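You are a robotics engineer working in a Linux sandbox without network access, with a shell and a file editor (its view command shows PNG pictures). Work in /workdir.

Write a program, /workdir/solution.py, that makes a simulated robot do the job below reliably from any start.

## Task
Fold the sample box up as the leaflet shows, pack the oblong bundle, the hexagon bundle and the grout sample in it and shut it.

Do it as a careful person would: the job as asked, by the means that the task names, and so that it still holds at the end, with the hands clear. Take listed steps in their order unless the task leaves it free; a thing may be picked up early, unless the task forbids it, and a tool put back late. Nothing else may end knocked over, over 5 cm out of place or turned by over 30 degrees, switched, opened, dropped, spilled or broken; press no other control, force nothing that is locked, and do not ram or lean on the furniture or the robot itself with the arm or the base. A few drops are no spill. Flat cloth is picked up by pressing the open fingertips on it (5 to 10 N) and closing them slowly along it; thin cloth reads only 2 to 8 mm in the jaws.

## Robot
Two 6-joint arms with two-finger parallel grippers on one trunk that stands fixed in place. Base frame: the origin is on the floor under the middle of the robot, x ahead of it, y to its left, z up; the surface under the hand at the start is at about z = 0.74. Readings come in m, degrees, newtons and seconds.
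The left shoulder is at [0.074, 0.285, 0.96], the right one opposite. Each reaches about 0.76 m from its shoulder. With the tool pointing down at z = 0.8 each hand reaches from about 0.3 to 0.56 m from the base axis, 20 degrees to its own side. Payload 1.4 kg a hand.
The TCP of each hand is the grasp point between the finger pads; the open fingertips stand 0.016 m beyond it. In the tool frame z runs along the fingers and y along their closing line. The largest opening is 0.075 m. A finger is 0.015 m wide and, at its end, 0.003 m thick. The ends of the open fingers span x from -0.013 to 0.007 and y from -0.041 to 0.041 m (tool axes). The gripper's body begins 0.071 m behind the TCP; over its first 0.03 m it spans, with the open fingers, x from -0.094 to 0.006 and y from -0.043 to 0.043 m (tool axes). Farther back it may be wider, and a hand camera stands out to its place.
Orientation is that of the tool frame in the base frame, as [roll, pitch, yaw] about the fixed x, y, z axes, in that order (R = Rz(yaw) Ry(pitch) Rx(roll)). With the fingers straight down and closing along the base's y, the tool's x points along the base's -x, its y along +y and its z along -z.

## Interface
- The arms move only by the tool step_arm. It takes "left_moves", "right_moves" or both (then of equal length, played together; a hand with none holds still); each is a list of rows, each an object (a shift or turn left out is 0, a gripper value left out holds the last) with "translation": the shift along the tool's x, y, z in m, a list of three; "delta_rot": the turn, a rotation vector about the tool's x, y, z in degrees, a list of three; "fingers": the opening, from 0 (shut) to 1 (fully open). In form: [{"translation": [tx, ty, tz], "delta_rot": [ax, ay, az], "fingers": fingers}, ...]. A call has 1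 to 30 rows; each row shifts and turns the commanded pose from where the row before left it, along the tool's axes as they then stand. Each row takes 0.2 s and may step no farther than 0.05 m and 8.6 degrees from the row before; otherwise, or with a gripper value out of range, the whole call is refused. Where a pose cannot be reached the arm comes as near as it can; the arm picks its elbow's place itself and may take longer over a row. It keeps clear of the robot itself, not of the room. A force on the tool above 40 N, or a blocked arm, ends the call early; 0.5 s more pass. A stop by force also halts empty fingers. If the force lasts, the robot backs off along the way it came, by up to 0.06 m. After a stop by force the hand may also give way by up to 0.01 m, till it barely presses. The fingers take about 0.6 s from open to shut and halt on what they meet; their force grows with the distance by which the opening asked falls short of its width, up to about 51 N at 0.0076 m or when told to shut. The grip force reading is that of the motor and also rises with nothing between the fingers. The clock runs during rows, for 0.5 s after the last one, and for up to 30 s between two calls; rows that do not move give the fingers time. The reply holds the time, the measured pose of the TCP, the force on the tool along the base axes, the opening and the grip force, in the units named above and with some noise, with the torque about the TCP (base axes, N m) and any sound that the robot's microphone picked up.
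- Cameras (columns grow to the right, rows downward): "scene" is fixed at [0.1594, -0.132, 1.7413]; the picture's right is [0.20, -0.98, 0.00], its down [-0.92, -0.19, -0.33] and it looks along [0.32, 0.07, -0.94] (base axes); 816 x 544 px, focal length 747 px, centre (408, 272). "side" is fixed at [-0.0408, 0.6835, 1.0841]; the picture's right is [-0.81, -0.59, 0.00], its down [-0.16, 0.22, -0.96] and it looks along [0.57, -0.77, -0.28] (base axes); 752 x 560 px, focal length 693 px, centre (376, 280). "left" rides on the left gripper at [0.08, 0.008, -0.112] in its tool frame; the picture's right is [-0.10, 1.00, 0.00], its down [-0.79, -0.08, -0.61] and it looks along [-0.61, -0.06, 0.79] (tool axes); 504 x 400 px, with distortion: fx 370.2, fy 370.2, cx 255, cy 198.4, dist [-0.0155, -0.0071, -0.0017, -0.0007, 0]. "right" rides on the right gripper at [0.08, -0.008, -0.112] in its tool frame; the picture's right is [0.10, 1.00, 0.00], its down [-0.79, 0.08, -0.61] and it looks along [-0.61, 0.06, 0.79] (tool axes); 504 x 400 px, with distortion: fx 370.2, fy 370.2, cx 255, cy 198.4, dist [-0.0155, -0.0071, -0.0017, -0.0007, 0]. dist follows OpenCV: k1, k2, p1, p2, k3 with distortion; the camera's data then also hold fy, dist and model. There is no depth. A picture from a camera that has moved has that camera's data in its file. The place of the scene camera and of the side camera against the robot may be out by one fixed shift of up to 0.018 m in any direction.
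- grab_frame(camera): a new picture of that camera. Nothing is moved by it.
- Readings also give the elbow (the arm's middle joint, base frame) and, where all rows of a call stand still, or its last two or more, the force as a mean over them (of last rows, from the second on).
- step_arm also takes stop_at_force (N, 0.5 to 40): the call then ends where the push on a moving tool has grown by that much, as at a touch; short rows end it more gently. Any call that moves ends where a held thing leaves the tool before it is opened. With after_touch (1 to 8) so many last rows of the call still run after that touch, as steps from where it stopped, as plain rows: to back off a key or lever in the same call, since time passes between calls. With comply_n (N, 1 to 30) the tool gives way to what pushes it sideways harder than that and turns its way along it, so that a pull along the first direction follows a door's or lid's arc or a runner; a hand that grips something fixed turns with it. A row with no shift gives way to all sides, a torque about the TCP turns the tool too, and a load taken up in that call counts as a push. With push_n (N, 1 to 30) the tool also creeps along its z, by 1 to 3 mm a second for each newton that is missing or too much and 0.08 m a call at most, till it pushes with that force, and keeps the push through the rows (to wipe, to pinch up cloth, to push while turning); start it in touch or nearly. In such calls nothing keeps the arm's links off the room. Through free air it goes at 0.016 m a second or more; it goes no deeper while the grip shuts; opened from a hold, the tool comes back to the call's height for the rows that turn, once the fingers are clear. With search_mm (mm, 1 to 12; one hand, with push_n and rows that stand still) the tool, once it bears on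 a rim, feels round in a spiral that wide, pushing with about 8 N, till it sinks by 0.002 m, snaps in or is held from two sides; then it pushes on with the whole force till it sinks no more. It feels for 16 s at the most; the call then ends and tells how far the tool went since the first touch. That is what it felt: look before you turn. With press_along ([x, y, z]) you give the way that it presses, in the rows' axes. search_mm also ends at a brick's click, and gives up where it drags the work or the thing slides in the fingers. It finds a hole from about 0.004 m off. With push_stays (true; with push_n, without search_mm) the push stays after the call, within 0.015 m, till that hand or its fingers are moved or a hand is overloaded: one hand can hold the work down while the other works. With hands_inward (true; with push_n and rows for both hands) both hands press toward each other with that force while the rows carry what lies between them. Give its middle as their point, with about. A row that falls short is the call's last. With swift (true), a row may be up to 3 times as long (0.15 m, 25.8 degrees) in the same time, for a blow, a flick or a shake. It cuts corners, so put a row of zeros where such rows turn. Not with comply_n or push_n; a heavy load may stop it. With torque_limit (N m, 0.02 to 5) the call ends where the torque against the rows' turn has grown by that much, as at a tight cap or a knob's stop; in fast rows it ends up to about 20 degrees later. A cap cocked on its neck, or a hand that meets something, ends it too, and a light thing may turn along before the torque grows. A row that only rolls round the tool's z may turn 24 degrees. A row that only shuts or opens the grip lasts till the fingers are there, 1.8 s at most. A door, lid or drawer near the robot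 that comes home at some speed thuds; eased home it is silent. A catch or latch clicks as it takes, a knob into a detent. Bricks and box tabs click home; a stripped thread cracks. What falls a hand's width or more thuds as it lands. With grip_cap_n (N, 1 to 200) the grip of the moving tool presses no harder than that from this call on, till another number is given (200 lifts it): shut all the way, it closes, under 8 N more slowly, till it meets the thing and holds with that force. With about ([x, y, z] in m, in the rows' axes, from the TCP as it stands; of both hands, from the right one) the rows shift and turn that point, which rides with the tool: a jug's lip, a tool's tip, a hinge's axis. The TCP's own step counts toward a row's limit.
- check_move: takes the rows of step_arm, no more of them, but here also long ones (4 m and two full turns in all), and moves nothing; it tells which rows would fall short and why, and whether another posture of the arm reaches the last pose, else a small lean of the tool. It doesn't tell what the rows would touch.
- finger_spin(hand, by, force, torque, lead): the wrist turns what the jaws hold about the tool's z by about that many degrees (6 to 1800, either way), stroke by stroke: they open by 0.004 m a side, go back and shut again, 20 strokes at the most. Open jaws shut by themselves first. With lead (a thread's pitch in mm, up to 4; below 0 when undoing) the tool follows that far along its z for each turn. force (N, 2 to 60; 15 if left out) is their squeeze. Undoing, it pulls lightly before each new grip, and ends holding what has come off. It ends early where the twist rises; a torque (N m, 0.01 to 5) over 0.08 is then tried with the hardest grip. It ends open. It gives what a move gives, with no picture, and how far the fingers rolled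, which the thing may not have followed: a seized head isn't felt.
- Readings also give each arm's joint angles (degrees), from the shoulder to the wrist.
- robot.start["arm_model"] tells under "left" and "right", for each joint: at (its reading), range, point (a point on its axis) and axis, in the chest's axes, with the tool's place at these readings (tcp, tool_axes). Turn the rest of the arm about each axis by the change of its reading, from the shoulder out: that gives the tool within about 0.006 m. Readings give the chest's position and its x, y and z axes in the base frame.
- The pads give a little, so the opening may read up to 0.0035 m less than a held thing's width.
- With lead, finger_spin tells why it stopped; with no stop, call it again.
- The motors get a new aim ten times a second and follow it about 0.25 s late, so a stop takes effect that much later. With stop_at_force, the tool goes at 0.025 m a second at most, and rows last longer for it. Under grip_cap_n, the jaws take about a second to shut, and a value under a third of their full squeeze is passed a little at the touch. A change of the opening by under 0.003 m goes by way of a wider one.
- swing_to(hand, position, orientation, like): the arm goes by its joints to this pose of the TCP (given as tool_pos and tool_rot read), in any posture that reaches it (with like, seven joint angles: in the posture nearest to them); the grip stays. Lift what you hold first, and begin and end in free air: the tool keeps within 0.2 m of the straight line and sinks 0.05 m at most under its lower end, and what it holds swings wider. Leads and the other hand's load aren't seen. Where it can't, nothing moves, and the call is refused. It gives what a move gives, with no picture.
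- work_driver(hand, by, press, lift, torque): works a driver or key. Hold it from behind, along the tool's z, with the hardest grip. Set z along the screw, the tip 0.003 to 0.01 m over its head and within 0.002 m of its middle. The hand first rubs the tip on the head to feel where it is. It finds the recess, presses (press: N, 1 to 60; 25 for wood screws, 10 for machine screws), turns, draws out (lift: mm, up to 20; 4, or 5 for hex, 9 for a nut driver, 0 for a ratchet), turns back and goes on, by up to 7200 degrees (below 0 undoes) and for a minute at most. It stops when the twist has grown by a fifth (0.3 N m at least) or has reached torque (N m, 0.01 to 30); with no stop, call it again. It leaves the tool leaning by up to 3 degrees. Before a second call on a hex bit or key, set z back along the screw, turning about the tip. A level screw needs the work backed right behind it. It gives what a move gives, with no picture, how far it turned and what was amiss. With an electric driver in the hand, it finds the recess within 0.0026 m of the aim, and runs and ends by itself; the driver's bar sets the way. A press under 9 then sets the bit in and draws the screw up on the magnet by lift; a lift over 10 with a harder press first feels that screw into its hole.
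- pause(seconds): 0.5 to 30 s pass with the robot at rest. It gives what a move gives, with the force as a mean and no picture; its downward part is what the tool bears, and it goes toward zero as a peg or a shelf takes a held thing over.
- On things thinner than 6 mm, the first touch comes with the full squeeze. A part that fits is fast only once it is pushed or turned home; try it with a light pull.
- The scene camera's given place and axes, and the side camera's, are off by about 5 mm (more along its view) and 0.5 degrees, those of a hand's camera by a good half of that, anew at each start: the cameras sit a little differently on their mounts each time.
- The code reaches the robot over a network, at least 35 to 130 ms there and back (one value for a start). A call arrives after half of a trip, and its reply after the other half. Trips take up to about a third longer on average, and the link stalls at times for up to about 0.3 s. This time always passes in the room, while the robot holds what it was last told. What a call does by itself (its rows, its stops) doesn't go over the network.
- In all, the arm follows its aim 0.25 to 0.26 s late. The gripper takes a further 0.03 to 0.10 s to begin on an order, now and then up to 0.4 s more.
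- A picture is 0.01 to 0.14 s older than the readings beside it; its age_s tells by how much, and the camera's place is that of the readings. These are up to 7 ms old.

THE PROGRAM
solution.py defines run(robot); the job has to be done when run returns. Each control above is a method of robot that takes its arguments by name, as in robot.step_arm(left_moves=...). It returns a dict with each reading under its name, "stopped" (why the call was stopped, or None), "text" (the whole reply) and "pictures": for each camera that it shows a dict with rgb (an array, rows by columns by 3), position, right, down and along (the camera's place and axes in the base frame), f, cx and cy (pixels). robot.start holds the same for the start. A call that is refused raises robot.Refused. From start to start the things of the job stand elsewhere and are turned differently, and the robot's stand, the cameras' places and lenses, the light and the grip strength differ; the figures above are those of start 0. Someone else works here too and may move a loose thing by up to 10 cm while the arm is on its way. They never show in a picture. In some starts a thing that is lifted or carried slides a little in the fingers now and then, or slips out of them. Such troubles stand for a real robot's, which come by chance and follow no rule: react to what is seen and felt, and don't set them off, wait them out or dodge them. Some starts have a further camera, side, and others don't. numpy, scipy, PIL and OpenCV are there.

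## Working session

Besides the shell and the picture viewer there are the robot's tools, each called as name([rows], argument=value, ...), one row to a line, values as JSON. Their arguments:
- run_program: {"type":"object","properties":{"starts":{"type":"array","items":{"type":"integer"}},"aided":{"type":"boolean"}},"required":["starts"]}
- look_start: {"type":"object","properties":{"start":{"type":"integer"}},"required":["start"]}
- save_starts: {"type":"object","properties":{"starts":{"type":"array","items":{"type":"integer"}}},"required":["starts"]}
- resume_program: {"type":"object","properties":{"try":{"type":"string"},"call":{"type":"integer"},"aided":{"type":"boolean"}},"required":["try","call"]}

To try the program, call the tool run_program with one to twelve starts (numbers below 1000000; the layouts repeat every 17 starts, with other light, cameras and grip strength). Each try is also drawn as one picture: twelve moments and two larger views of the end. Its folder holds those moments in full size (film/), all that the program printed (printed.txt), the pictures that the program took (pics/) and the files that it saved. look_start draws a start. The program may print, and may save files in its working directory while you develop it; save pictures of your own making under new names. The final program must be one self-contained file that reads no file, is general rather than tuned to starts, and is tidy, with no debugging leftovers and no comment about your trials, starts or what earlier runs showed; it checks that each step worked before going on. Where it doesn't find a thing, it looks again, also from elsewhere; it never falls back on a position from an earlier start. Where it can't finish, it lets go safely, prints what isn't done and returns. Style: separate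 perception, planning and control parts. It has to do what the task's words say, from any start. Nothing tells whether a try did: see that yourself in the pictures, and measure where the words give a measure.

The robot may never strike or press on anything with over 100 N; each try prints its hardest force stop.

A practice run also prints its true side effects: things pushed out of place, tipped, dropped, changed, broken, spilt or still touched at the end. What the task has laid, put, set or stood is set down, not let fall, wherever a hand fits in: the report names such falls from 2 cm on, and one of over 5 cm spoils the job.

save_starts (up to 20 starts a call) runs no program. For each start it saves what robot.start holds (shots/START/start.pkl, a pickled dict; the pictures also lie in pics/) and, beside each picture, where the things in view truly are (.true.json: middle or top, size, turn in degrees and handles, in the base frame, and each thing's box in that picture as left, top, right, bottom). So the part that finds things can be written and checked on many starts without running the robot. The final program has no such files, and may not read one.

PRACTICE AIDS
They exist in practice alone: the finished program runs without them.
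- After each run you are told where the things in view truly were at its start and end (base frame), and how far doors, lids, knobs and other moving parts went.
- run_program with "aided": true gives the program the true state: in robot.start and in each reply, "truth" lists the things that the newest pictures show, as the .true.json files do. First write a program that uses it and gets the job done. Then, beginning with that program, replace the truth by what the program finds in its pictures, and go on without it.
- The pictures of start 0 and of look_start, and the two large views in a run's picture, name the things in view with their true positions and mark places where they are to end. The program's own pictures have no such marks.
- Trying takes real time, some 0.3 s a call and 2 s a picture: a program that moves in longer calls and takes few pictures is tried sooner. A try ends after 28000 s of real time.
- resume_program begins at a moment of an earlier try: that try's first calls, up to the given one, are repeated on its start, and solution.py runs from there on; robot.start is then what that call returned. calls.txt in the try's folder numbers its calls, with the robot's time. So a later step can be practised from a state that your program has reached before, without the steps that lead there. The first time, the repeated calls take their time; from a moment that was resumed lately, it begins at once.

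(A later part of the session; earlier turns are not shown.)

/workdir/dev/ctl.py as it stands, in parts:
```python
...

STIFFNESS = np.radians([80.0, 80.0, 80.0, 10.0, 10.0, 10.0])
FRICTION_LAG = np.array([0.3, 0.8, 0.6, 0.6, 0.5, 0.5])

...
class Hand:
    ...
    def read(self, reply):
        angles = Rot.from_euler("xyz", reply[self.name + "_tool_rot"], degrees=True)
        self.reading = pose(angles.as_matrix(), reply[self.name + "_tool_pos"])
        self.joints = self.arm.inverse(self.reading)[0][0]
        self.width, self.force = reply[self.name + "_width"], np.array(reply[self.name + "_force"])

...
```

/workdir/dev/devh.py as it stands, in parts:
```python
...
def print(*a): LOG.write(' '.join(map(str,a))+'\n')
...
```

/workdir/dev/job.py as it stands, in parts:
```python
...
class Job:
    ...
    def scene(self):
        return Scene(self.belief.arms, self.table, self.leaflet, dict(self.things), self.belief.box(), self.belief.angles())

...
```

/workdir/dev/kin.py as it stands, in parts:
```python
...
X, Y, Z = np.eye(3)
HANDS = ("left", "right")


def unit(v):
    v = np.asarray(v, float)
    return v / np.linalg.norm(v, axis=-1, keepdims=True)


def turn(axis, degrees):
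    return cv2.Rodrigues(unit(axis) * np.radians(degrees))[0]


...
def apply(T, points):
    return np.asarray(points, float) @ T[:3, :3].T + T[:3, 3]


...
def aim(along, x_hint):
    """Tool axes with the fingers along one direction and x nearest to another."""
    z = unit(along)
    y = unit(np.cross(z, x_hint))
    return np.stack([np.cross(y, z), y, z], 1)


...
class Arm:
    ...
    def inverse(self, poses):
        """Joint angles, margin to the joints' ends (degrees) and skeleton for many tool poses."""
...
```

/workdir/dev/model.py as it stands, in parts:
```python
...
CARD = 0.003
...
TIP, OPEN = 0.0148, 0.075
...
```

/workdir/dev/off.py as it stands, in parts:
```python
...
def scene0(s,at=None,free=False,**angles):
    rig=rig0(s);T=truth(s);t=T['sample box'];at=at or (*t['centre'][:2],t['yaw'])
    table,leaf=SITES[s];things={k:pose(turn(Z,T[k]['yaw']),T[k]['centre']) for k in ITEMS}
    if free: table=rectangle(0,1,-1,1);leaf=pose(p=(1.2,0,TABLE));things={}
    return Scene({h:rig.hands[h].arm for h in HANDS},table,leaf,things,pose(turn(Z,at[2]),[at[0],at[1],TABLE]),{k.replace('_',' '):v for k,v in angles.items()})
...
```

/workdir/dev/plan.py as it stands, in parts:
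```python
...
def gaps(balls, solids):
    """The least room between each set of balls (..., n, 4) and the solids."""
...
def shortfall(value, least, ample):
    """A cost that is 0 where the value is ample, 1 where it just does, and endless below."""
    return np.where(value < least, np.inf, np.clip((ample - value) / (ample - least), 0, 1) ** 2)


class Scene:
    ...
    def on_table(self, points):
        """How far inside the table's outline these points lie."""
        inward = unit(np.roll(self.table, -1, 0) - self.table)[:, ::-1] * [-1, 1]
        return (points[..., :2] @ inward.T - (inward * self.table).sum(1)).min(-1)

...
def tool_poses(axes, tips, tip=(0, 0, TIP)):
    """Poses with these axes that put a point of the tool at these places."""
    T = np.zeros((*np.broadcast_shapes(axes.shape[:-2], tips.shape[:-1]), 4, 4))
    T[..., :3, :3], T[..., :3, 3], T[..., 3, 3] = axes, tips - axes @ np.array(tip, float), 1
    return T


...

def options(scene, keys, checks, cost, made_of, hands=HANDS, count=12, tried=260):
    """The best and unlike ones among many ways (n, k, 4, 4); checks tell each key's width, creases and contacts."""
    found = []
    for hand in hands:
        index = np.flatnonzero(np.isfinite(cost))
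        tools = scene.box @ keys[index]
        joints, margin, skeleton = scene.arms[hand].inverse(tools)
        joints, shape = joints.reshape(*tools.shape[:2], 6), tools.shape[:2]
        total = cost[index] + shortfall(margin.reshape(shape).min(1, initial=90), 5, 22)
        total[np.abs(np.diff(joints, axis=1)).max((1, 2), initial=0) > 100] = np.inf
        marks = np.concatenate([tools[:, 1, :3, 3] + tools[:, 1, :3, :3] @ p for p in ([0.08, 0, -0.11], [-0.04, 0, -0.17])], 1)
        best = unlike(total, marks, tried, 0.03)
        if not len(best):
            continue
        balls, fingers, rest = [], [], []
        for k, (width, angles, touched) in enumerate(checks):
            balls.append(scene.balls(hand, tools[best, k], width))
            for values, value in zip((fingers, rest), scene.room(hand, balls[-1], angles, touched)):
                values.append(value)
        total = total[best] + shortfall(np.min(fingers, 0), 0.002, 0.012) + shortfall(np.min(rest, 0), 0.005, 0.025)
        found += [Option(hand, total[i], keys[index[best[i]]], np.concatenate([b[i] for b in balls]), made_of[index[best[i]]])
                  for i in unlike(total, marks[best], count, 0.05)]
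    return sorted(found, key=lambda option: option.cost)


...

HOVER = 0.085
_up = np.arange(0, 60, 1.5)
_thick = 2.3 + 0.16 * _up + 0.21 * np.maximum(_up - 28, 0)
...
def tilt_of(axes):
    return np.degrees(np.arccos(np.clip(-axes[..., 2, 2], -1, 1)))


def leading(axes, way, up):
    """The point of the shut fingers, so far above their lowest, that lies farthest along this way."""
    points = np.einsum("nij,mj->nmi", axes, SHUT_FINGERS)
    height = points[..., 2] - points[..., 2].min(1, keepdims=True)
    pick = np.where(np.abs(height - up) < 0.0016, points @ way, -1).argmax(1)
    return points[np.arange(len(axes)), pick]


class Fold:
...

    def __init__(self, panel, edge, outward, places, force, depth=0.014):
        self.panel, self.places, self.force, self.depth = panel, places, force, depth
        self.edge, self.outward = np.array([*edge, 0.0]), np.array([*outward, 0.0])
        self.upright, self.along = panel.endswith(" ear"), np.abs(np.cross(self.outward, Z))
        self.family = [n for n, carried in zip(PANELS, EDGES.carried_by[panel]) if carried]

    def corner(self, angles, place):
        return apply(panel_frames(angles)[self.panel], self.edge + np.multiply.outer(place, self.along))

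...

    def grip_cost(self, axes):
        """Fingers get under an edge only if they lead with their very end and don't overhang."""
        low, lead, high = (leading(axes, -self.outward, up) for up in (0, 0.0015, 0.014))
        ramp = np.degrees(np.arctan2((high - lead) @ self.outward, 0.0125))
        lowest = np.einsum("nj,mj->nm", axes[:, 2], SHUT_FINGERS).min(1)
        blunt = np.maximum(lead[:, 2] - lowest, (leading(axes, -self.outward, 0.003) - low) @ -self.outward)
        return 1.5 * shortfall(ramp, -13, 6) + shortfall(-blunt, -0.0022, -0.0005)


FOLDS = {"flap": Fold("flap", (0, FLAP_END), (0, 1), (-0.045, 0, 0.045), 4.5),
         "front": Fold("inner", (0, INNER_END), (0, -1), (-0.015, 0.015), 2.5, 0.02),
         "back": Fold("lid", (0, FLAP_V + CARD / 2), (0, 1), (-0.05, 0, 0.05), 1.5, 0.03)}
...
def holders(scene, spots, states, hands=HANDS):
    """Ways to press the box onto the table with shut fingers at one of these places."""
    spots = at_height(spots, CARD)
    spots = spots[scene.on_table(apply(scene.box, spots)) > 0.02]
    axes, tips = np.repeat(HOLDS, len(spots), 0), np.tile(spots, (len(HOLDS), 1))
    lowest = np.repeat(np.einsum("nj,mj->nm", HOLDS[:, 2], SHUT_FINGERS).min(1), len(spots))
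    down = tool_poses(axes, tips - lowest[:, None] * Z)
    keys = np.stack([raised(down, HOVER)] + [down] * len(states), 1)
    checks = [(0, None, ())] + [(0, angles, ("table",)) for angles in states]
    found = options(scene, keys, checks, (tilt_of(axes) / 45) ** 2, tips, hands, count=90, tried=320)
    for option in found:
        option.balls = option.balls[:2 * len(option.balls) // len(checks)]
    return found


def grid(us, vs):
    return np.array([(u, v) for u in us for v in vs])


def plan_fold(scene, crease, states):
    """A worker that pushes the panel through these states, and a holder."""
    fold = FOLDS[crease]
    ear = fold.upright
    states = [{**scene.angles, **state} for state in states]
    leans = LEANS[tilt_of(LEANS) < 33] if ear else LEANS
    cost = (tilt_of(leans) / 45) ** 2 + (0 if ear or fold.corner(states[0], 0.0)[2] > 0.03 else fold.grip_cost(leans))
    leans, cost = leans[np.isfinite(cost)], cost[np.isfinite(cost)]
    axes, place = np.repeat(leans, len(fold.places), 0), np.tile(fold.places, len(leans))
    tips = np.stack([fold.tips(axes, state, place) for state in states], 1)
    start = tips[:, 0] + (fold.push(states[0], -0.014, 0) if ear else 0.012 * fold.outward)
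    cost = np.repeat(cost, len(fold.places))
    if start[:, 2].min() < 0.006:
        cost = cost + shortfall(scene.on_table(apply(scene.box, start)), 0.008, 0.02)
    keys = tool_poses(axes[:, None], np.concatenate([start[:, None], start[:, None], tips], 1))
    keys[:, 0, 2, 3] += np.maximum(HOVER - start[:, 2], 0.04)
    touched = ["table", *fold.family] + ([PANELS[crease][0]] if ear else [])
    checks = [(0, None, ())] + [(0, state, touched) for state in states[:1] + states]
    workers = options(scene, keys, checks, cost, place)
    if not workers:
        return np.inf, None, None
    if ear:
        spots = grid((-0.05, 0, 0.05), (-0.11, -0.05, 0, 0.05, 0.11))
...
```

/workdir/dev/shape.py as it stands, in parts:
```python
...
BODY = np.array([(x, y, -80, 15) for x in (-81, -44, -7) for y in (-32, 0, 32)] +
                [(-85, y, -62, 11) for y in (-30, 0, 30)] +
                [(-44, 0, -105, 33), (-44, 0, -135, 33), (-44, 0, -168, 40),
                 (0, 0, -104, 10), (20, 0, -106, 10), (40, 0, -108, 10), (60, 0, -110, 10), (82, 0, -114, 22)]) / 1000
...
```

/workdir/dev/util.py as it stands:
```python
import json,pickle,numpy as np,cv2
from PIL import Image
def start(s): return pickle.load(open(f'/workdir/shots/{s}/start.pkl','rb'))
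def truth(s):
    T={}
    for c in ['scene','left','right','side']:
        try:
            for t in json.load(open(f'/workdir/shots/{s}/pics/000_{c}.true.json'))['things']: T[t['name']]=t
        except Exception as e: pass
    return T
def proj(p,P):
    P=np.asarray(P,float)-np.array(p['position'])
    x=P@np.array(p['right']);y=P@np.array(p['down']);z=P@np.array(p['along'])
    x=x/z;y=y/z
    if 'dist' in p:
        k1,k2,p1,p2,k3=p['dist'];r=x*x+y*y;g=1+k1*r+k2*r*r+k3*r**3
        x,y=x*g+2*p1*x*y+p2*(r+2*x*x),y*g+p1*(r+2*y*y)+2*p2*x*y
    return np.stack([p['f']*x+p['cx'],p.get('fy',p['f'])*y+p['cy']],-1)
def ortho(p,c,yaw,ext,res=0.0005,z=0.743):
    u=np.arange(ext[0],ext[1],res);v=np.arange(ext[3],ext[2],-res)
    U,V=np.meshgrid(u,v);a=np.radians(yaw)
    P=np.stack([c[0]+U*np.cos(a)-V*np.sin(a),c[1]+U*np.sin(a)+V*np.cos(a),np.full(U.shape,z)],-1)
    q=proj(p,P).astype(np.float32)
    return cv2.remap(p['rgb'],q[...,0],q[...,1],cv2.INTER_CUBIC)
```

View /workdir/start0/pics/000_scene.png

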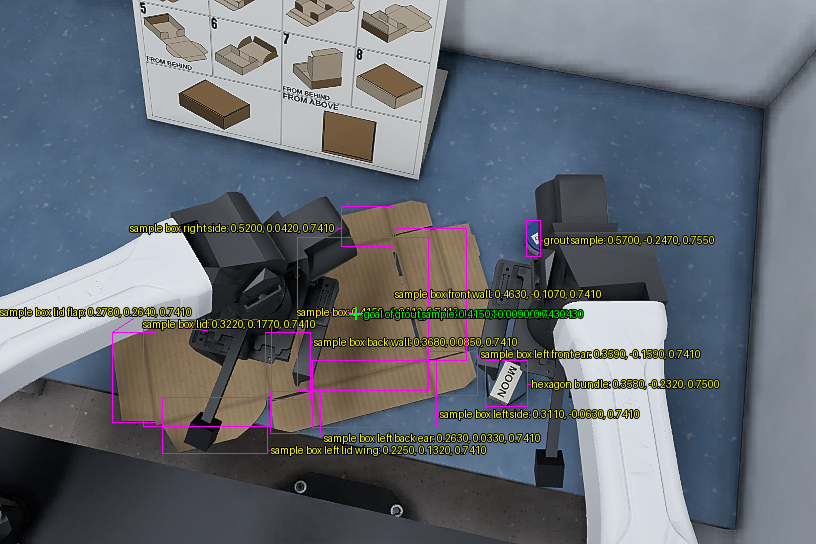

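```bash
cd /workdir; nproc; free -g | head -2; cat dev/see.py dev/place.py
```

```text
2
               total        used        free      shared  buff/cache   available
Mem:               3           0           3           0           0           3


# ----------------------------------------------------------------------------- perception

TABLE, CELL = 0.74, 0.005
GRID = np.stack(np.broadcast_arrays(*np.meshgrid(np.arange(0, 1.0, CELL), np.arange(-0.7, 0.8, CELL)), TABLE), -1)


class View:
    """One picture with its camera's data. 'tint' is log(red/blue): high on card, low on the table."""

    def __init__(self, name, picture, joints=None, cast=0.0):
        self.name, self.joints, self.rgb = name, joints, picture["rgb"]
        axes = np.array([picture[k] for k in ("right", "down", "along")], float).T
        self.given = pose(Rot.from_matrix(axes).as_matrix(), picture["position"])
        self.f, self.centre = picture["f"], np.array([picture["cx"], picture["cy"]]) - 0.5
        self.focal = np.array([self.f, picture.get("fy", self.f)])
        self.dist = np.array(picture.get("dist", np.zeros(5)), float)
        self.size = np.array(self.rgb.shape[1::-1])
        smooth = cv2.GaussianBlur(self.rgb.astype(np.float32), (0, 0), 0.7)
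        self.warmth = smooth[..., 0] - smooth[..., 2]
        self.tint = np.log(smooth[..., 0] + 12) - np.log(smooth[..., 2] + 12) - cast
        self.light = np.log(smooth.mean(2) + 12)

    def cast(self):
        """The camera's colour cast: how far card and table together lie off their usual tints."""
        lit = self.tint[self.light > 4.3]
        usual = [np.median(part) - tint for part, tint in ((lit[lit > 0.24], 0.4), (lit[lit < -0.22], -0.41))
                 if len(part) > 3000]
        return float(np.mean(usual)) if usual else 0.0

    def project(self, camera, points):
        local = (np.asarray(points, float) - camera[:3, 3]) @ camera[:3, :3]
        xy = np.clip(local[..., :2] / np.maximum(local[..., 2:], 1e-3), -1.5, 1.5)
        x, y = xy[..., 0], xy[..., 1]
        k1, k2, p1, p2, k3 = self.dist
        r = x * x + y * y
        gain = 1 + r * (k1 + r * (k2 + r * k3))
        bent = np.stack([x * gain + 2 * p1 * x * y + p2 * (r + 2 * x * x),
                         y * gain + p1 * (r + 2 * y * y) + 2 * p2 * x * y], -1)
        return bent * self.focal + self.centre, local[..., 2]

    def rays(self, camera, pixels):
        K = np.array([[self.focal[0], 0, self.centre[0]], [0, self.focal[1], self.centre[1]], [0, 0, 1]])
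        xy = cv2.undistortPoints(np.asarray(pixels, float).reshape(-1, 1, 2), K, self.dist).reshape(-1, 2)
        return np.column_stack([xy, np.ones(len(xy))]) @ camera[:3, :3].T

    def holds(self, pixels, border=3):
        return ((pixels > border) & (pixels < self.size - 1 - border)).all(-1)

    @staticmethod
    def sample(image, pixels, outside=np.nan):
        pixels = np.asarray(pixels, np.float32)
        return cv2.remap(image, pixels[..., 0], pixels[..., 1], cv2.INTER_LINEAR,
                         borderMode=cv2.BORDER_CONSTANT, borderValue=outside)


class Edges:
    """Points along all the edges of the blank's panels."""

    def __init__(self, spacing=0.004):
        self.names = list(PANELS)
        rings = [(i, PANELS[n][3]) for i, n in enumerate(self.names)] + [(0, s[::-1]) for s in SLOTS]
        rows = []
        for panel, ring in rings:
            for a, b in zip(ring, np.roll(ring, -1, 0)):
                count = int(np.linalg.norm(b - a) / spacing)
                t = unit(b - a + 1e-12)
                rows += [(panel, *(a + (b - a) * (i + 0.5) / count), t[1], -t[0]) for i in range(count)]
        rows = np.array(rows)
        self.panel, self.point, self.out = rows[:, 0].astype(int), rows[:, 1:3], rows[:, 3:5]
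        self.hulls = []
        for name in self.names:
            hull = cv2.convexHull(np.float32(PANELS[name][3]))[:, 0].astype(float)
            normal = unit(np.roll(hull, -1, 0) - hull)[:, ::-1] * [1, -1]
            self.hulls.append((normal, (normal * hull).sum(1)))
        beyond = self.point + 0.0007 * self.out
        self.neighbour = np.full(len(rows), -1)
        for i in range(len(self.names)):
            self.neighbour[self.inside(i, beyond) & (self.panel != i)] = i
        self.carried_by = {}
        for crease in CREASES:
            family = {crease}
            for name, (parent, *_) in PANELS.items():
                if parent in family:
                    family.add(name)
            self.carried_by[crease] = np.array([n in family for n in self.names])

    def inside(self, panel, points, margin=0.0):
        normal, offset = self.hulls[panel]
        return (points @ normal.T - offset < margin).all(-1)

    def first_hits(self, frames, eye, targets, skip=None):
        """For rays from the eye through the targets: the first panel met (or -1) and at what share of the way."""
        share, which = np.full(len(targets), np.inf), np.full(len(targets), -1)
        for i, frame in enumerate(frames):
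            back = inv(frame)
            e, d = apply(back, eye), (targets - eye) @ back[:3, :3].T
            for z in (0.0, CARD):
                s = (z - e[2]) / np.where(np.abs(d[:, 2]) < 1e-9, 1e-9, d[:, 2])
                at = e[:2] + s[:, None] * d[:, :2]
                hit = (s > 0) & (s < share) & self.inside(i, at)
                if skip is not None:
                    hit &= skip != i
                share[hit], which[hit] = s[hit], i
        return which, share


EDGES = Edges()


class Belief:
    """Gaussian estimate (mm, degrees) of the box's place, its creases and the errors of arms and cameras."""

    PLAY = np.array([0.4, 0.3, 0.5, 0.7, 0.9, 0.7])

    def __init__(self, arms, mounts):
        self.arms, self.mounts = arms, mounts
        spreads = {"box": [300, 300, 90]}
        spreads.update({crease: [0.2] for crease in CREASES})
        spreads.update({camera: [12, 12, 12, 0.6, 0.6, 0.6] for camera in ("scene", "side")})
        for hand in HANDS:
            spreads.update({hand + " offset": [1.5, 2, 2, 3.5, 3.5, 4], hand + " play": self.PLAY,
                            hand + " mount": [1.7, 1.7, 1.7, 0.3, 0.3, 0.3]})
        self.part, count = {}, 0
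        for name, spread in spreads.items():
            self.part[name] = slice(count, count + len(spread))
            count += len(spread)
        self.mean = np.zeros(count)
        self.cov = np.diag(np.concatenate(list(spreads.values())) ** 2.0)
        for hand in HANDS:
            along = np.r_[3.6 * mounts[hand][:3, 2], 0, 0, 0]
            self.cov[self.part[hand + " mount"], self.part[hand + " mount"]] += np.outer(along, along)

    def get(self, name, x=None):
        return (self.mean if x is None else x)[self.part[name]]

    def spread(self, name):
        return np.sqrt(np.diag(self.cov)[self.part[name]])

    def reset(self, name, value, spread):
        s = self.part[name]
        self.mean[s], self.cov[s, :], self.cov[:, s] = value, 0, 0
        self.cov[s, s] = np.diag(np.broadcast_to(spread, s.stop - s.start) ** 2.0)

    def loosen(self, name, spread):
        s = self.part[name]
        self.cov[s, s] += np.diag(np.broadcast_to(spread, s.stop - s.start) ** 2.0)

    def arm_moved(self, hand, kept):
        s = self.part[hand + " play"]
        self.mean[s] *= kept
        self.cov[s, :] *= kept
        self.cov[:, s] *= kept
        self.loosen(hand + " play", self.PLAY * np.sqrt(1 - kept ** 2))

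    def box(self, x=None):
        px, py, yaw = self.get("box", x)
        return pose(turn(Z, yaw), [px / 1000, py / 1000, TABLE])

    def angle(self, crease):
        return float(self.get(crease)[0])

    def angles(self, x=None):
        return {crease: float(self.get(crease, x)[0]) for crease in CREASES}

    def frames(self, x=None):
        box = self.box(x)
        return [box @ frame for frame in panel_frames(self.angles(x)).values()]

    def joint_error(self, hand, x=None):
        return self.get(hand + " offset", x) + self.get(hand + " play", x)

    def camera(self, view, x=None):
        if view.name not in HANDS:
            fix = self.get(view.name, x)
            return pose(cv2.Rodrigues(np.radians(fix[3:]))[0] @ view.given[:3, :3], view.given[:3, 3] + fix[:3] / 1000)
        return self.arms[view.name].forward(view.joints + self.joint_error(view.name, x)) @ self.mount(view.name, x)

    def mount(self, hand, x=None):
        fix, given = self.get(hand + " mount", x), self.mounts[hand]
        return pose(cv2.Rodrigues(np.radians(fix[3:]))[0] @ given[:3, :3], given[:3, 3] + fix[:3] / 1000)

    def slopes(self, view, x, points, pulls, panels):
        """How each residual changes with the estimate, given how it changes ('pulls') as its point moves."""
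        J = np.zeros((len(points), len(x)))
        moment = np.cross(points, pulls)

        def spin(origin, axes):
            return np.radians(moment @ axes.T + pulls @ np.cross(origin, axes).T)

        if panels is not None:
            J[:, self.part["box"]] = np.column_stack([pulls[:, :2] / 1000, spin(self.box(x)[:3, 3], Z[None])])
            frames = dict(zip(PANELS, self.frames(x)))
            for crease in CREASES:
                _, point, axis, _ = PANELS[crease]
                turning = spin(apply(frames[crease], [*point, CARD / 2]), (frames[crease][:3, :3] @ axis)[None])
                J[:, self.part[crease]] = turning * EDGES.carried_by[crease][panels, None]
        eye = self.camera(view, x)[:3, 3]
        if view.name in HANDS:
            arm, joints = self.arms[view.name], view.joints + self.joint_error(view.name, x)
            J[:, self.part[view.name + " offset"]] = J[:, self.part[view.name + " play"]] = -spin(*arm.axes(joints))
            axes = arm.forward(joints)[:3, :3].T
            J[:, self.part[view.name + " mount"]] = -np.column_stack([pulls @ axes.T / 1000, spin(eye, axes)])
        else:
            J[:, self.part[view.name]] = -np.column_stack([pulls / 1000, spin(eye, np.eye(3))])
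        return J

    def solve(self, x, J, residual, weight):
        """One Gauss-Newton step from x against the prior; gives the new estimate and its covariance."""
        prior = np.linalg.inv(self.cov)
        cov = np.linalg.inv(prior + (J.T * weight) @ J)
        return x - cov @ (prior @ (x - self.mean) + J.T @ (weight * residual)), (cov + cov.T) / 2

    def surprise(self, x):
        return float((x - self.mean) @ np.linalg.solve(self.cov, x - self.mean))


class Outline:
    """The edges of the box that a view should show, for one estimate."""

    def __init__(self, belief, view, x, hidden=None):
        camera, frames = belief.camera(view, x), np.array(belief.frames(x))
        eye, F = camera[:3, 3], frames[EDGES.panel]
        local = np.einsum("nji,nj->ni", F[:, :3, :3], eye - F[:, :3, 3])
        cut_seen = ((local[:, :2] - EDGES.point) * EDGES.out).sum(1) > 0
        height = np.where(cut_seen == (local[:, 2] > CARD / 2), 0.0, CARD)
        carry = lambda v: np.einsum("nij,nj->ni", F[:, :3, :3], v)
        points = carry(at_height(EDGES.point, height)) + F[:, :3, 3]
        along = carry(at_height(EDGES.out[:, ::-1] * [-1, 1], 0))
        across = unit(np.cross(along, points - eye))
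        middle = carry(at_height(EDGES.point - 0.002 * EDGES.out, CARD / 2)) + F[:, :3, 3]
        across *= np.sign(((points - middle) * across).sum(1))[:, None]
        pixels, depth = view.project(camera, points)
        step = view.project(camera, points + 0.001 * along)[0] - pixels
        keep = view.holds(pixels, -30) & (depth > 0.03) & (np.linalg.norm(step, axis=1) > 0.3 * view.f * 0.001 / depth)
        if hidden is not None:
            keep[keep] &= ~hidden(eye, points[keep])
        index = np.flatnonzero(keep)
        share = EDGES.first_hits(frames, eye, points[index] + 0.0003 * across[index], EDGES.panel[index])[1]
        index = index[share > 1 - 0.002 / depth[index]]
        self.index, self.points, self.pixels, self.panel = index, points[index], pixels[index], EDGES.panel[index]
        self.scale = view.f * 0.001 / depth[index]
        normal = unit(step[index][:, ::-1] * [1, -1])
        moved = view.project(camera, self.points + 0.001 * across[index])[0] - self.pixels
        self.normal = normal * np.sign((moved * normal).sum(1))[:, None]
        self.pulls = across[index] * np.abs((moved * normal).sum(1))[:, None] * 1000
        reach = np.maximum(0.0025, 0.003 / self.scale)[:, None]
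        self.behind, share = EDGES.first_hits(frames, eye, self.points + reach * across[index], self.panel)
        self.gap = (share - 1) * depth[index]
        self.rim = self.behind < 0
        self.density = np.linalg.norm(step[index], axis=1) * 4


def find_rims(view, outline, reach):
    """Along each edge point's normal, the offset (px) to the nearest step from card to table."""
    span = int(np.ceil(reach.max())) + 3
    s = np.arange(-span, span + 0.01, 0.5)
    line = outline.pixels[:, None] + outline.normal[:, None] * s[None, :, None]
    warmth, tint = view.sample(view.warmth, line), view.sample(view.tint, line)
    drop = np.where((tint[:, :-12] > 0.15) & (tint[:, 12:] < -0.12), warmth[:, 5:-7] - warmth[:, 7:-5], 0)
    return best_peaks(np.nan_to_num(drop), s[6:-6], reach, 4)


def best_peaks(strength, s, reach, least):
    peak = np.zeros(strength.shape, bool)
    peak[:, 1:-1] = (strength[:, 1:-1] >= strength[:, :-2]) & (strength[:, 1:-1] > strength[:, 2:])
    score = strength * (peak & (strength > least) & (np.abs(s) <= reach[:, None])) * np.exp(-(s / reach[:, None]) ** 2)
    i, k = np.arange(len(score)), np.clip(score.argmax(1), 1, len(s) - 2)
    a, b, c = strength[i, k - 1], strength[i, k], strength[i, k + 1]
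    offset = s[k] + np.clip((a - c) / np.minimum(a - 2 * b + c, -1e-6), -1, 1) * (s[1] - s[0]) / 2
    return offset, score[i, k] > 0


def refine(belief, view, x, reaches, hidden):
    """Pull the box's edges onto the picture's, searching ever nearer; gives estimate, covariance and support."""
    cov, support = belief.cov, 0.0
    for reach in reaches:
        outline = Outline(belief, view, x, hidden)
        if len(outline.index) < 5:
            break
        J = belief.slopes(view, x, outline.points, outline.pulls, outline.panel)
        offset, found = find_rims(view, outline, np.full(len(J), float(reach)))
        found &= outline.rim
        noise = 1.2 + 0.5 * outline.scale + 0.25 * reach
        base = found * np.minimum(1, outline.density / 5) / noise ** 2
        left = offset
        for width in (0.6 * reach, 0.3 * reach, 0.2 * reach):
            new, cov = belief.solve(x, J, -offset, base / (1 + (left / max(width, 0.7)) ** 2))
            left = offset - J @ (new - x)
        x, support = new, float((found * np.minimum(1, outline.density / 5) * (np.abs(left) < 1.0)).sum())
    return x, cov, support


def rough_guesses(belief, view, hidden, count=3, trials=1500):
    """Estimates drawn from the belief under which the box's outline best parts card from table."""
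    outline = Outline(belief, view, belief.mean, hidden)
    rim = np.flatnonzero(outline.rim)
    if len(rim) < 10:
        return []
    rim = rim[::max(1, len(rim) // 150)]
    points, camera = outline.points[rim], belief.camera(view)
    depth = (points - camera[:3, 3]) @ camera[:3, 2]
    flow = []
    for k in (0, 1):
        slope = (outline.pixels[rim, k] - view.centre[k]) / view.f
        pulls = view.f * (camera[:3, k] - slope[:, None] * camera[:3, 2]) / depth[:, None]
        flow.append(belief.slopes(view, belief.mean, points, pulls, outline.panel[rim]))
    flow = np.stack(flow, -1)
    root = np.linalg.cholesky(belief.cov)
    doubt = np.sqrt((np.einsum("nxk,xy->nyk", flow, root) ** 2).sum((1, 2))).mean()
    if doubt < 3:
        return []
    kind = (view.tint > 0.2).astype(np.float32) - (view.tint < -0.15)
    random, guesses = np.random.default_rng(0), np.zeros((1, len(root)))
    for shrink in (1.0, 0.4, 0.15):
        gap = max(2.0, 0.3 * doubt * shrink)
        blurred = cv2.GaussianBlur(kind, (0, 0), gap / 2)
        draws = guesses[random.integers(len(guesses), size=trials)] + shrink * random.normal(size=(trials, len(root)))
        pixels = outline.pixels[rim] + np.einsum("nxk,tx->tnk", flow, draws @ root.T)
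        inner, outer = (view.sample(blurred, pixels + s * gap * outline.normal[rim], 0) for s in (-1, 1))
        guesses = draws[np.argsort(-np.minimum(inner, -outer).clip(0).sum(1))[:12]]
    return list(belief.mean + guesses[:count] @ root.T)


def fit_box(belief, view, hidden=None, least=25):
    """Update the belief from one view. Tells whether enough of the box's edges were matched."""
    starts = [belief.mean] + rough_guesses(belief, view, hidden)
    fits = [refine(belief, view, x, (14, 9, 6, 4, 3), hidden) for x in starts]
    x, cov, support = max(fits, key=lambda fit: fit[2] - 0.5 * belief.surprise(fit[0]))
    if support - 0.5 * belief.surprise(x) < least:
        return False
    belief.mean, belief.cov = x, cov
    return True


def fit_fingers(belief, view, width):
    """Find where a hand's camera truly sits from the outline of its open fingers."""
    hand, part = view.name, belief.part[view.name + " mount"]
    share = (np.arange(24)[:, None, None] + 0.5) / 24
    points = (FINGER[:-1] + share * np.diff(FINGER, axis=0))[:, [0, 1, 3, 4]].reshape(-1, 3) + [0, width / 2, 0]
    along = np.tile(unit(np.diff(FINGER, axis=0))[[0, 1, 3, 4]], (24, 1))
    points, along = (np.vstack([v, v * [1, -1, 1]]) for v in (points, along))
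    mirror = np.repeat([-1, 1], len(points) // 2)[:, None]
    brightness = np.exp(1.5 * view.light)

    def match(x):
        for reach in (10, 5, 2.5, 2.5):
            mount = belief.mount(hand, x)
            pixels = view.project(mount, points)[0]
            normal = mirror * unit(view.project(mount, points + 0.001 * along)[0] - pixels)[:, ::-1] * [1, -1]
            s = np.arange(-reach - 2, reach + 2.01, 0.5)
            line = view.sample(brightness, pixels[:, None] + normal[:, None] * s[:, None], 0)
            rise = (line[:, 2:] - line[:, :-2]) / (line.max(1, keepdims=True) + 200)
            offset, found = best_peaks(rise, s[1:-1], np.full(len(line), reach), 0.08)
            J = np.zeros((len(points), len(x)))
            for k in range(part.start, part.stop):
                nudged = belief.mount(hand, x + 0.01 * (np.arange(len(x)) == k))
                J[:, k] = ((view.project(nudged, points)[0] - pixels) * normal).sum(1) / 0.01
            left = offset
            for _ in range(3):
                new, cov = belief.solve(x, J, -offset, found / (1 + (3 * left / reach) ** 2))
                left = offset - J @ (new - x)
            x = new
        return np.mean(found & (np.abs(left) < 0.7)), x, cov

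    starts = np.tile(belief.mean, (9, 1))
    starts[:, part.start:part.start + 2] += [(a, b) for a in (0, -4, 4) for b in (0, -4, 4)]
    support, x, cov = max(map(match, starts), key=lambda fit: fit[0])
    if support > 0.6:
        belief.mean, belief.cov = x, cov
    return support


def top_view(view, camera, image, height, step, outside=0):
    """The image laid onto a level plane in front of the robot; rows follow y, columns x."""
    xs, ys = np.arange(0.0, 0.95, step), np.arange(-0.65, 0.75, step)
    grid = np.stack([*np.meshgrid(xs, ys), np.full((len(ys), len(xs)), height)], -1)
    return view.sample(image, view.project(camera, grid)[0], outside), grid


def find_blank(belief, view):
    """Search the whole table for the flat blank; gives (x mm, y mm, yaw) and the share of it that was seen."""
    step, half = 0.005, 76
    tint, grid = top_view(view, belief.camera(view), view.tint, TABLE, step)
    kind = np.pad((tint > 0.25).astype(np.float32) - (tint < -0.15), half)
    best = (-np.inf, None)
    for yaw in range(-180, 180, 3):
        shape = np.zeros((2 * half + 1,) * 2, np.uint8)
        for *_, ring in PANELS.values():
            cv2.fillPoly(shape, [np.int32(16 * (ring @ turn(Z, yaw)[:2, :2].T / step + half))], 1, shift=4)
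        pattern = 2.0 * shape - cv2.dilate(shape, np.ones((9, 9)))
        score = cv2.matchTemplate(kind, np.float32(pattern), cv2.TM_CCORR) / np.abs(pattern).sum()
        at = np.unravel_index(score.argmax(), score.shape)
        best = max(best, (score[at], (*(1000 * grid[at][:2]), yaw)), key=lambda b: b[0])
    return best[1], best[0]


LEAFLET = (0.193, 0.42, 0.265)


def best_fit(kind, rings, around, yaws):
    """Lay a pattern of weighted outlines over a map, at every place and turn; gives its score and its pose."""
    half = int(max(np.linalg.norm(ring, axis=1).max() for ring, _ in rings) / CELL) + 2
    padded, best = np.pad(np.float32(kind), half), (-np.inf, None)
    for yaw in yaws:
        pattern = np.zeros((2 * half + 1,) * 2, np.float32)
        for ring, weight in rings:
            cv2.fillPoly(pattern, [np.int32(16 * (ring @ turn(Z, yaw)[:2, :2].T / CELL + half))], weight, shift=4)
        score = np.where(around, cv2.matchTemplate(padded, pattern, cv2.TM_CCORR) / np.abs(pattern).sum(), -1)
        at = np.unravel_index(score.argmax(), score.shape)
        best = max(best, (score[at], pose(turn(Z, yaw), GRID[at])), key=lambda fit: fit[0])
    return best


def rectangle(x0, x1, y0, y1):
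    return np.array([(x0, y0), (x1, y0), (x1, y1), (x0, y1)], float)


def find_site(belief, views):
    """The outline of the table and the pose of the leaflet (x from its front foot to the back), or None."""
    blue, pale = np.zeros((2, *GRID.shape[:2]), bool)
    for view in views:
        pixels, depth = view.project(belief.camera(view), GRID)
        tint, light = (view.sample(image, pixels) for image in (view.tint, view.light))
        blue |= (depth > 0) & (tint < -0.27) & (light > 4.0)
        pale |= (depth > 0) & (tint > -0.16) & (light > 4.3)
    local = apply(inv(belief.box()), GRID.reshape(-1, 3))[:, :2]
    blank = np.any([EDGES.inside(i, local, 0.008) for i in range(len(PANELS))], 0).reshape(blue.shape)
    blue = cv2.morphologyEx(np.uint8(blue), cv2.MORPH_OPEN, np.ones((3, 3))) > 0
    labels = cv2.connectedComponents(cv2.dilate(np.uint8(blue | blank), np.ones((5, 5))))[1]
    blue &= labels == labels[blank][0]
    table = cv2.convexHull(np.float32(GRID[blue][:, :2]))[:, 0].astype(float)
    half = LEAFLET[1] / 2
    rings = [(rectangle(-0.03, 0.06, -half - 0.05, half + 0.05), 1), (rectangle(0, 0.06, -half, half), -1)]
    near = np.linalg.norm(GRID - belief.box()[:3, 3], axis=2) < 0.42
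    score, leaflet = best_fit(np.where(blue | blank, 1, -1.0 * pale), rings, near, range(-80, 81, 2))
    return table, (leaflet if score > 0.5 else None), score, blue, pale
```

```bash
cd /workdir/dev; python3 - <<'E'
import re
s=open('kin.py').read()
s=s.replace('''HANDS = ("left", "right")
''','''HANDS = ("left", "right")
STIFFNESS = np.radians([80.0, 80.0, 80.0, 10.0, 10.0, 10.0])
''')
s+='''
    def strained(self, tools, force):
        """The poses to command so that the soft joints exert this force at these poses."""
        shoulder, elbow, _, neck, wrist, motor = self.inverse(tools)[2].transpose(1, 0, 2)
        normal = unit(np.cross(Z, wrist - self.point[0]))
        joints = [(self.point[0] + 0 * wrist, Z + 0 * wrist), (shoulder, normal), (elbow, normal), (neck, normal),
                  (wrist, unit(wrist - motor)), (wrist, tools[:, :3, 2])]
        out = tools.copy()
        for (point, axis), stiffness in list(zip(joints, STIFFNESS))[::-1]:
            give = np.radians(np.cross(axis, tools[:, :3, 3] - point) @ force / stiffness)
            R = Rot.from_rotvec(axis * give[:, None]).as_matrix()
            out[:, :3, :3] = R @ out[:, :3, :3]
            out[:, :3, 3] = point + np.einsum("nij,nj->ni", R, out[:, :3, 3] - point)
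        return out
'''
open('kin.py','w').write(s)
s=open('ctl.py').read()
s=s.replace('STIFFNESS = np.radians([80.0, 80.0, 80.0, 10.0, 10.0, 10.0])\n','')
open('ctl.py','w').write(s)
s=open('plan.py').read()
s=s.replace('''def options(scene, keys, checks, cost, made_of, hands=HANDS, count=12, tried=260):''','''def strain_cost(scene, hand, tools, press):
    """Pressing down needs a command far beyond the hand, which must stay in range and off the robot."""
    arm = scene.arms[hand]
    command = arm.strained(tools, -press * Z)
    way = np.linalg.norm(command[:, :3, 3] - tools[:, :3, 3], axis=1)
    angle = np.degrees(Rot.from_matrix(command[:, :3, :3] @ tools[:, :3, :3].transpose(0, 2, 1)).magnitude())
    body = np.einsum("nij,kj->nki", command[:, :3, :3], BODY[:, :3]) + command[:, None, :3, 3]
    room = gaps(np.concatenate([body, np.broadcast_to(BODY[:, 3:], (*body.shape[:2], 1))], 2), scene.fixed[1:])
    return shortfall(-np.maximum(way / 0.125, angle / 23), -1, -0.6) + shortfall(room, 0.005, 0.02) + \\
        shortfall(arm.inverse(command)[1], 1, 6)


def options(scene, keys, checks, cost, made_of, hands=HANDS, count=12, tried=260, press=0.0):''')
s=s.replace('''        marks = np.concatenate([tools[:, 1''','''        for k in {1, shape[1] - 1} if press else ():
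            able = np.isfinite(total)
            if able.any():
                total[able] += strain_cost(scene, hand, tools[able, k], press) / 2
        marks = np.concatenate([tools[:, 1''')
s=s.replace('count=90, tried=320)','count=90, tried=320, press=HOLD_PRESS)')
s=s.replace('HOVER = 0.085\n','HOVER, HOLD_PRESS, LIFT_PRESS = 0.085, 14.0, 21.0\n')
s=s.replace('''def grid(us, vs):''','''def straddling(axes, outward, inner_tips, roll, width):
    """Open hands across a crease, rolled inward about the fingertip that stands inside it."""
    axes = turn(np.cross(outward, Z), roll) @ axes
    inner = -np.sign(axes[..., 1] @ outward)[..., None] * axes[..., 1] * width / 2 + TIP * axes[..., 2]
    return tool_poses(axes, inner_tips + 0.0062 * np.abs(axes[..., 2:, 0]) * Z - inner, (0, 0, 0))


def plan_lift(scene, crease):
    """A hand that stands across the panel's crease, nips its cut edge and rolls it up."""
    fold = FOLDS[crease]
    level = np.array([aim(-Z, s * fold.along) @ turn(Y, pitch) for s in (-1, 1) for pitch in range(-35, 36, 7)])
    places = np.linspace(fold.places[0], fold.places[-1], 5)
    axes = np.repeat(level, len(places), 0)
    tips = fold.edge + (0.004 - OPEN) * fold.outward + np.outer(np.tile(places, len(level)), fold.along) + CARD * Z
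    keys = np.stack([straddling(axes, fold.outward, tips, roll, OPEN) for roll in (-3, -3, fold.roll / 2, fold.roll)], 1)
    keys[:, 0, 2, 3] += HOVER
    cost = (tilt_of(axes) / 40) ** 2 + shortfall(scene.on_table(apply(scene.box, tips)), 0.015, 0.03)
    checks = [(OPEN, None, ())] + [(OPEN, None, ["table", *fold.family])] * 3
    return min(options(scene, keys, checks, cost, tips, count=1, press=LIFT_PRESS), key=lambda o: o.cost, default=None)


def grid(us, vs):''')
s=s.replace('''places, force, depth=0.014):
        self.panel, self.places, self.force, self.depth = panel, places, force, depth''','''places, force, depth=0.014, roll=26):
        self.panel, self.places, self.force, self.depth, self.roll = panel, places, force, depth, roll''')
s=s.replace("(-0.015, 0.015), 2.5, 0.02)","(-0.015, 0.015), 2.5, 0.02, 34)")
s=s.replace("(0 if ear or fold.corner(states[0], 0.0)[2] > 0.03 else fold.grip_cost(leans))","(0 if ear else fold.grip_cost(leans))")
i=s.index('    def grip_cost');j=s.index('FOLDS = {')
s=s[:i]+'''    def grip_cost(self, axes):
        """Fingers raise a low edge the better, the more their leading side slopes up under it."""
        low, high = (leading(axes, -self.outward, up) for up in (0.006, 0.02))
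        return shortfall(np.degrees(np.arctan2((high - low) @ self.outward, 0.014)), -15, 10)


'''+s[j:]
s=s.replace('''    if start[:, 2].min() < 0.006:
        cost = cost + shortfall(scene.on_table(apply(scene.box, start)), 0.008, 0.02)
''','')
open('plan.py','w').write(s)
E
cat > t2.py <<'E'
exec(open('/workdir/dev/off.py').read())
import time
for s in range(17):
    sc=scene0(s);out=[]
    t=time.time()
    for c in('near','far','front','near wing','far wing','flap'):
        o=plan_lift(sc,c)
        if c=='front': cost=0
        else: cost,w,h=plan_fold(sc,c,[{c:x} for x in np.linspace(16,145 if c in('near','far') else 165,5)])
        out.append(f"{c}: {'  - ' if o is None else '%s%.1f'%(o.hand[0],o.cost)}/{cost:.1f}")
    print(s,' | '.join(out),round(time.time()-t,1))
E
python3 t2.py
```

```text
0 near: l0.0/0.6 | far: l0.4/0.9 | front: r0.0/0.0 | near wing: l0.4/inf | far wing: l0.0/0.7 | flap: l0.0/0.6 9.4
1 near: l0.1/1.0 | far:   - /inf | front: l0.1/0.0 | near wing: l0.3/inf | far wing:   - /inf | flap: l0.3/inf 7.0
2 near: l0.0/0.8 | far:   - /inf | front: r0.8/0.0 | near wing: l0.0/inf | far wing: l1.6/inf | flap: l0.0/inf 6.7
3 near: l0.0/2.3 | far: l0.1/1.2 | front: l0.4/0.0 | near wing:   - /inf | far wing: l0.2/inf | flap: l0.0/inf 7.5
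4 near:   - /inf | far: l0.1/1.4 | front: l0.1/0.0 | near wing: l0.0/inf | far wing: l0.7/inf | flap: l0.0/inf 8.2
5 near: l0.0/0.4 | far: l0.0/0.5 | front:   - /0.0 | near wing:   - /inf | far wing: l1.2/2.8 | flap:   - /inf 9.3
6 near: r0.0/1.0 | far: r0.8/1.2 | front: r0.3/0.0 | near wing: l0.0/2.4 | far wing:   - /inf | flap: l0.0/1.9 7.0
7 near: l0.0/1.4 | far:   - /inf | front: l0.2/0.0 | near wing: l0.0/inf | far wing:   - /inf | flap: l0.0/inf 6.5
8 near: l0.0/0.5 | far: l0.0/0.3 | front: r0.4/0.0 | near wing:   - /inf | far wing: l0.0/1.8 | flap: l1.4/2.3 7.7
9 near: l0.0/1.5 | far:   - /3.2 | front: r0.0/0.0 | near wing: l0.0/2.3 | far wing: l0.2/1.5 | flap: l0.0/0.6 9.8
10 near: l0.4/inf | far: l0.2/1.2 | front: l0.0/0.0 | near wing: l0.5/inf | far wing: l0.1/inf | flap: l0.0/inf 6.2
11 near: l0.0/1.0 | far: l1.2/1.9 | front: r0.2/0.0 | near wing: l0.0/2.4 | far wing: l0.1/2.2 | flap: l0.0/1.3 8.5
12 near: l0.0/1.0 | far: l0.6/2.1 | front:   - /0.0 | near wing: l0.0/inf | far wing: l0.3/inf | flap: l0.0/inf 7.4
13 near: l0.0/1.1 | far:   - /1.6 | front: r0.0/0.0 | near wing: l0.0/2.8 | far wing: l0.1/0.9 | flap: l0.0/0.4 8.5
14 near:   - /inf | far: r0.1/0.7 | front: l0.6/0.0 | near wing: l0.0/3.2 | far wing: l0.2/4.0 | flap: l0.0/1.7 7.3
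15 near: l0.0/inf | far: l0.0/0.8 | front: r0.0/0.0 | near wing:   - /inf | far wing: l0.1/1.2 | flap: l0.0/0.9 8.4
16 near: l0.0/1.2 | far: l0.0/inf | front: r0.3/0.0 | near wing:   - /inf | far wing: l0.4/3.8 | flap:   - /inf 7.2
```

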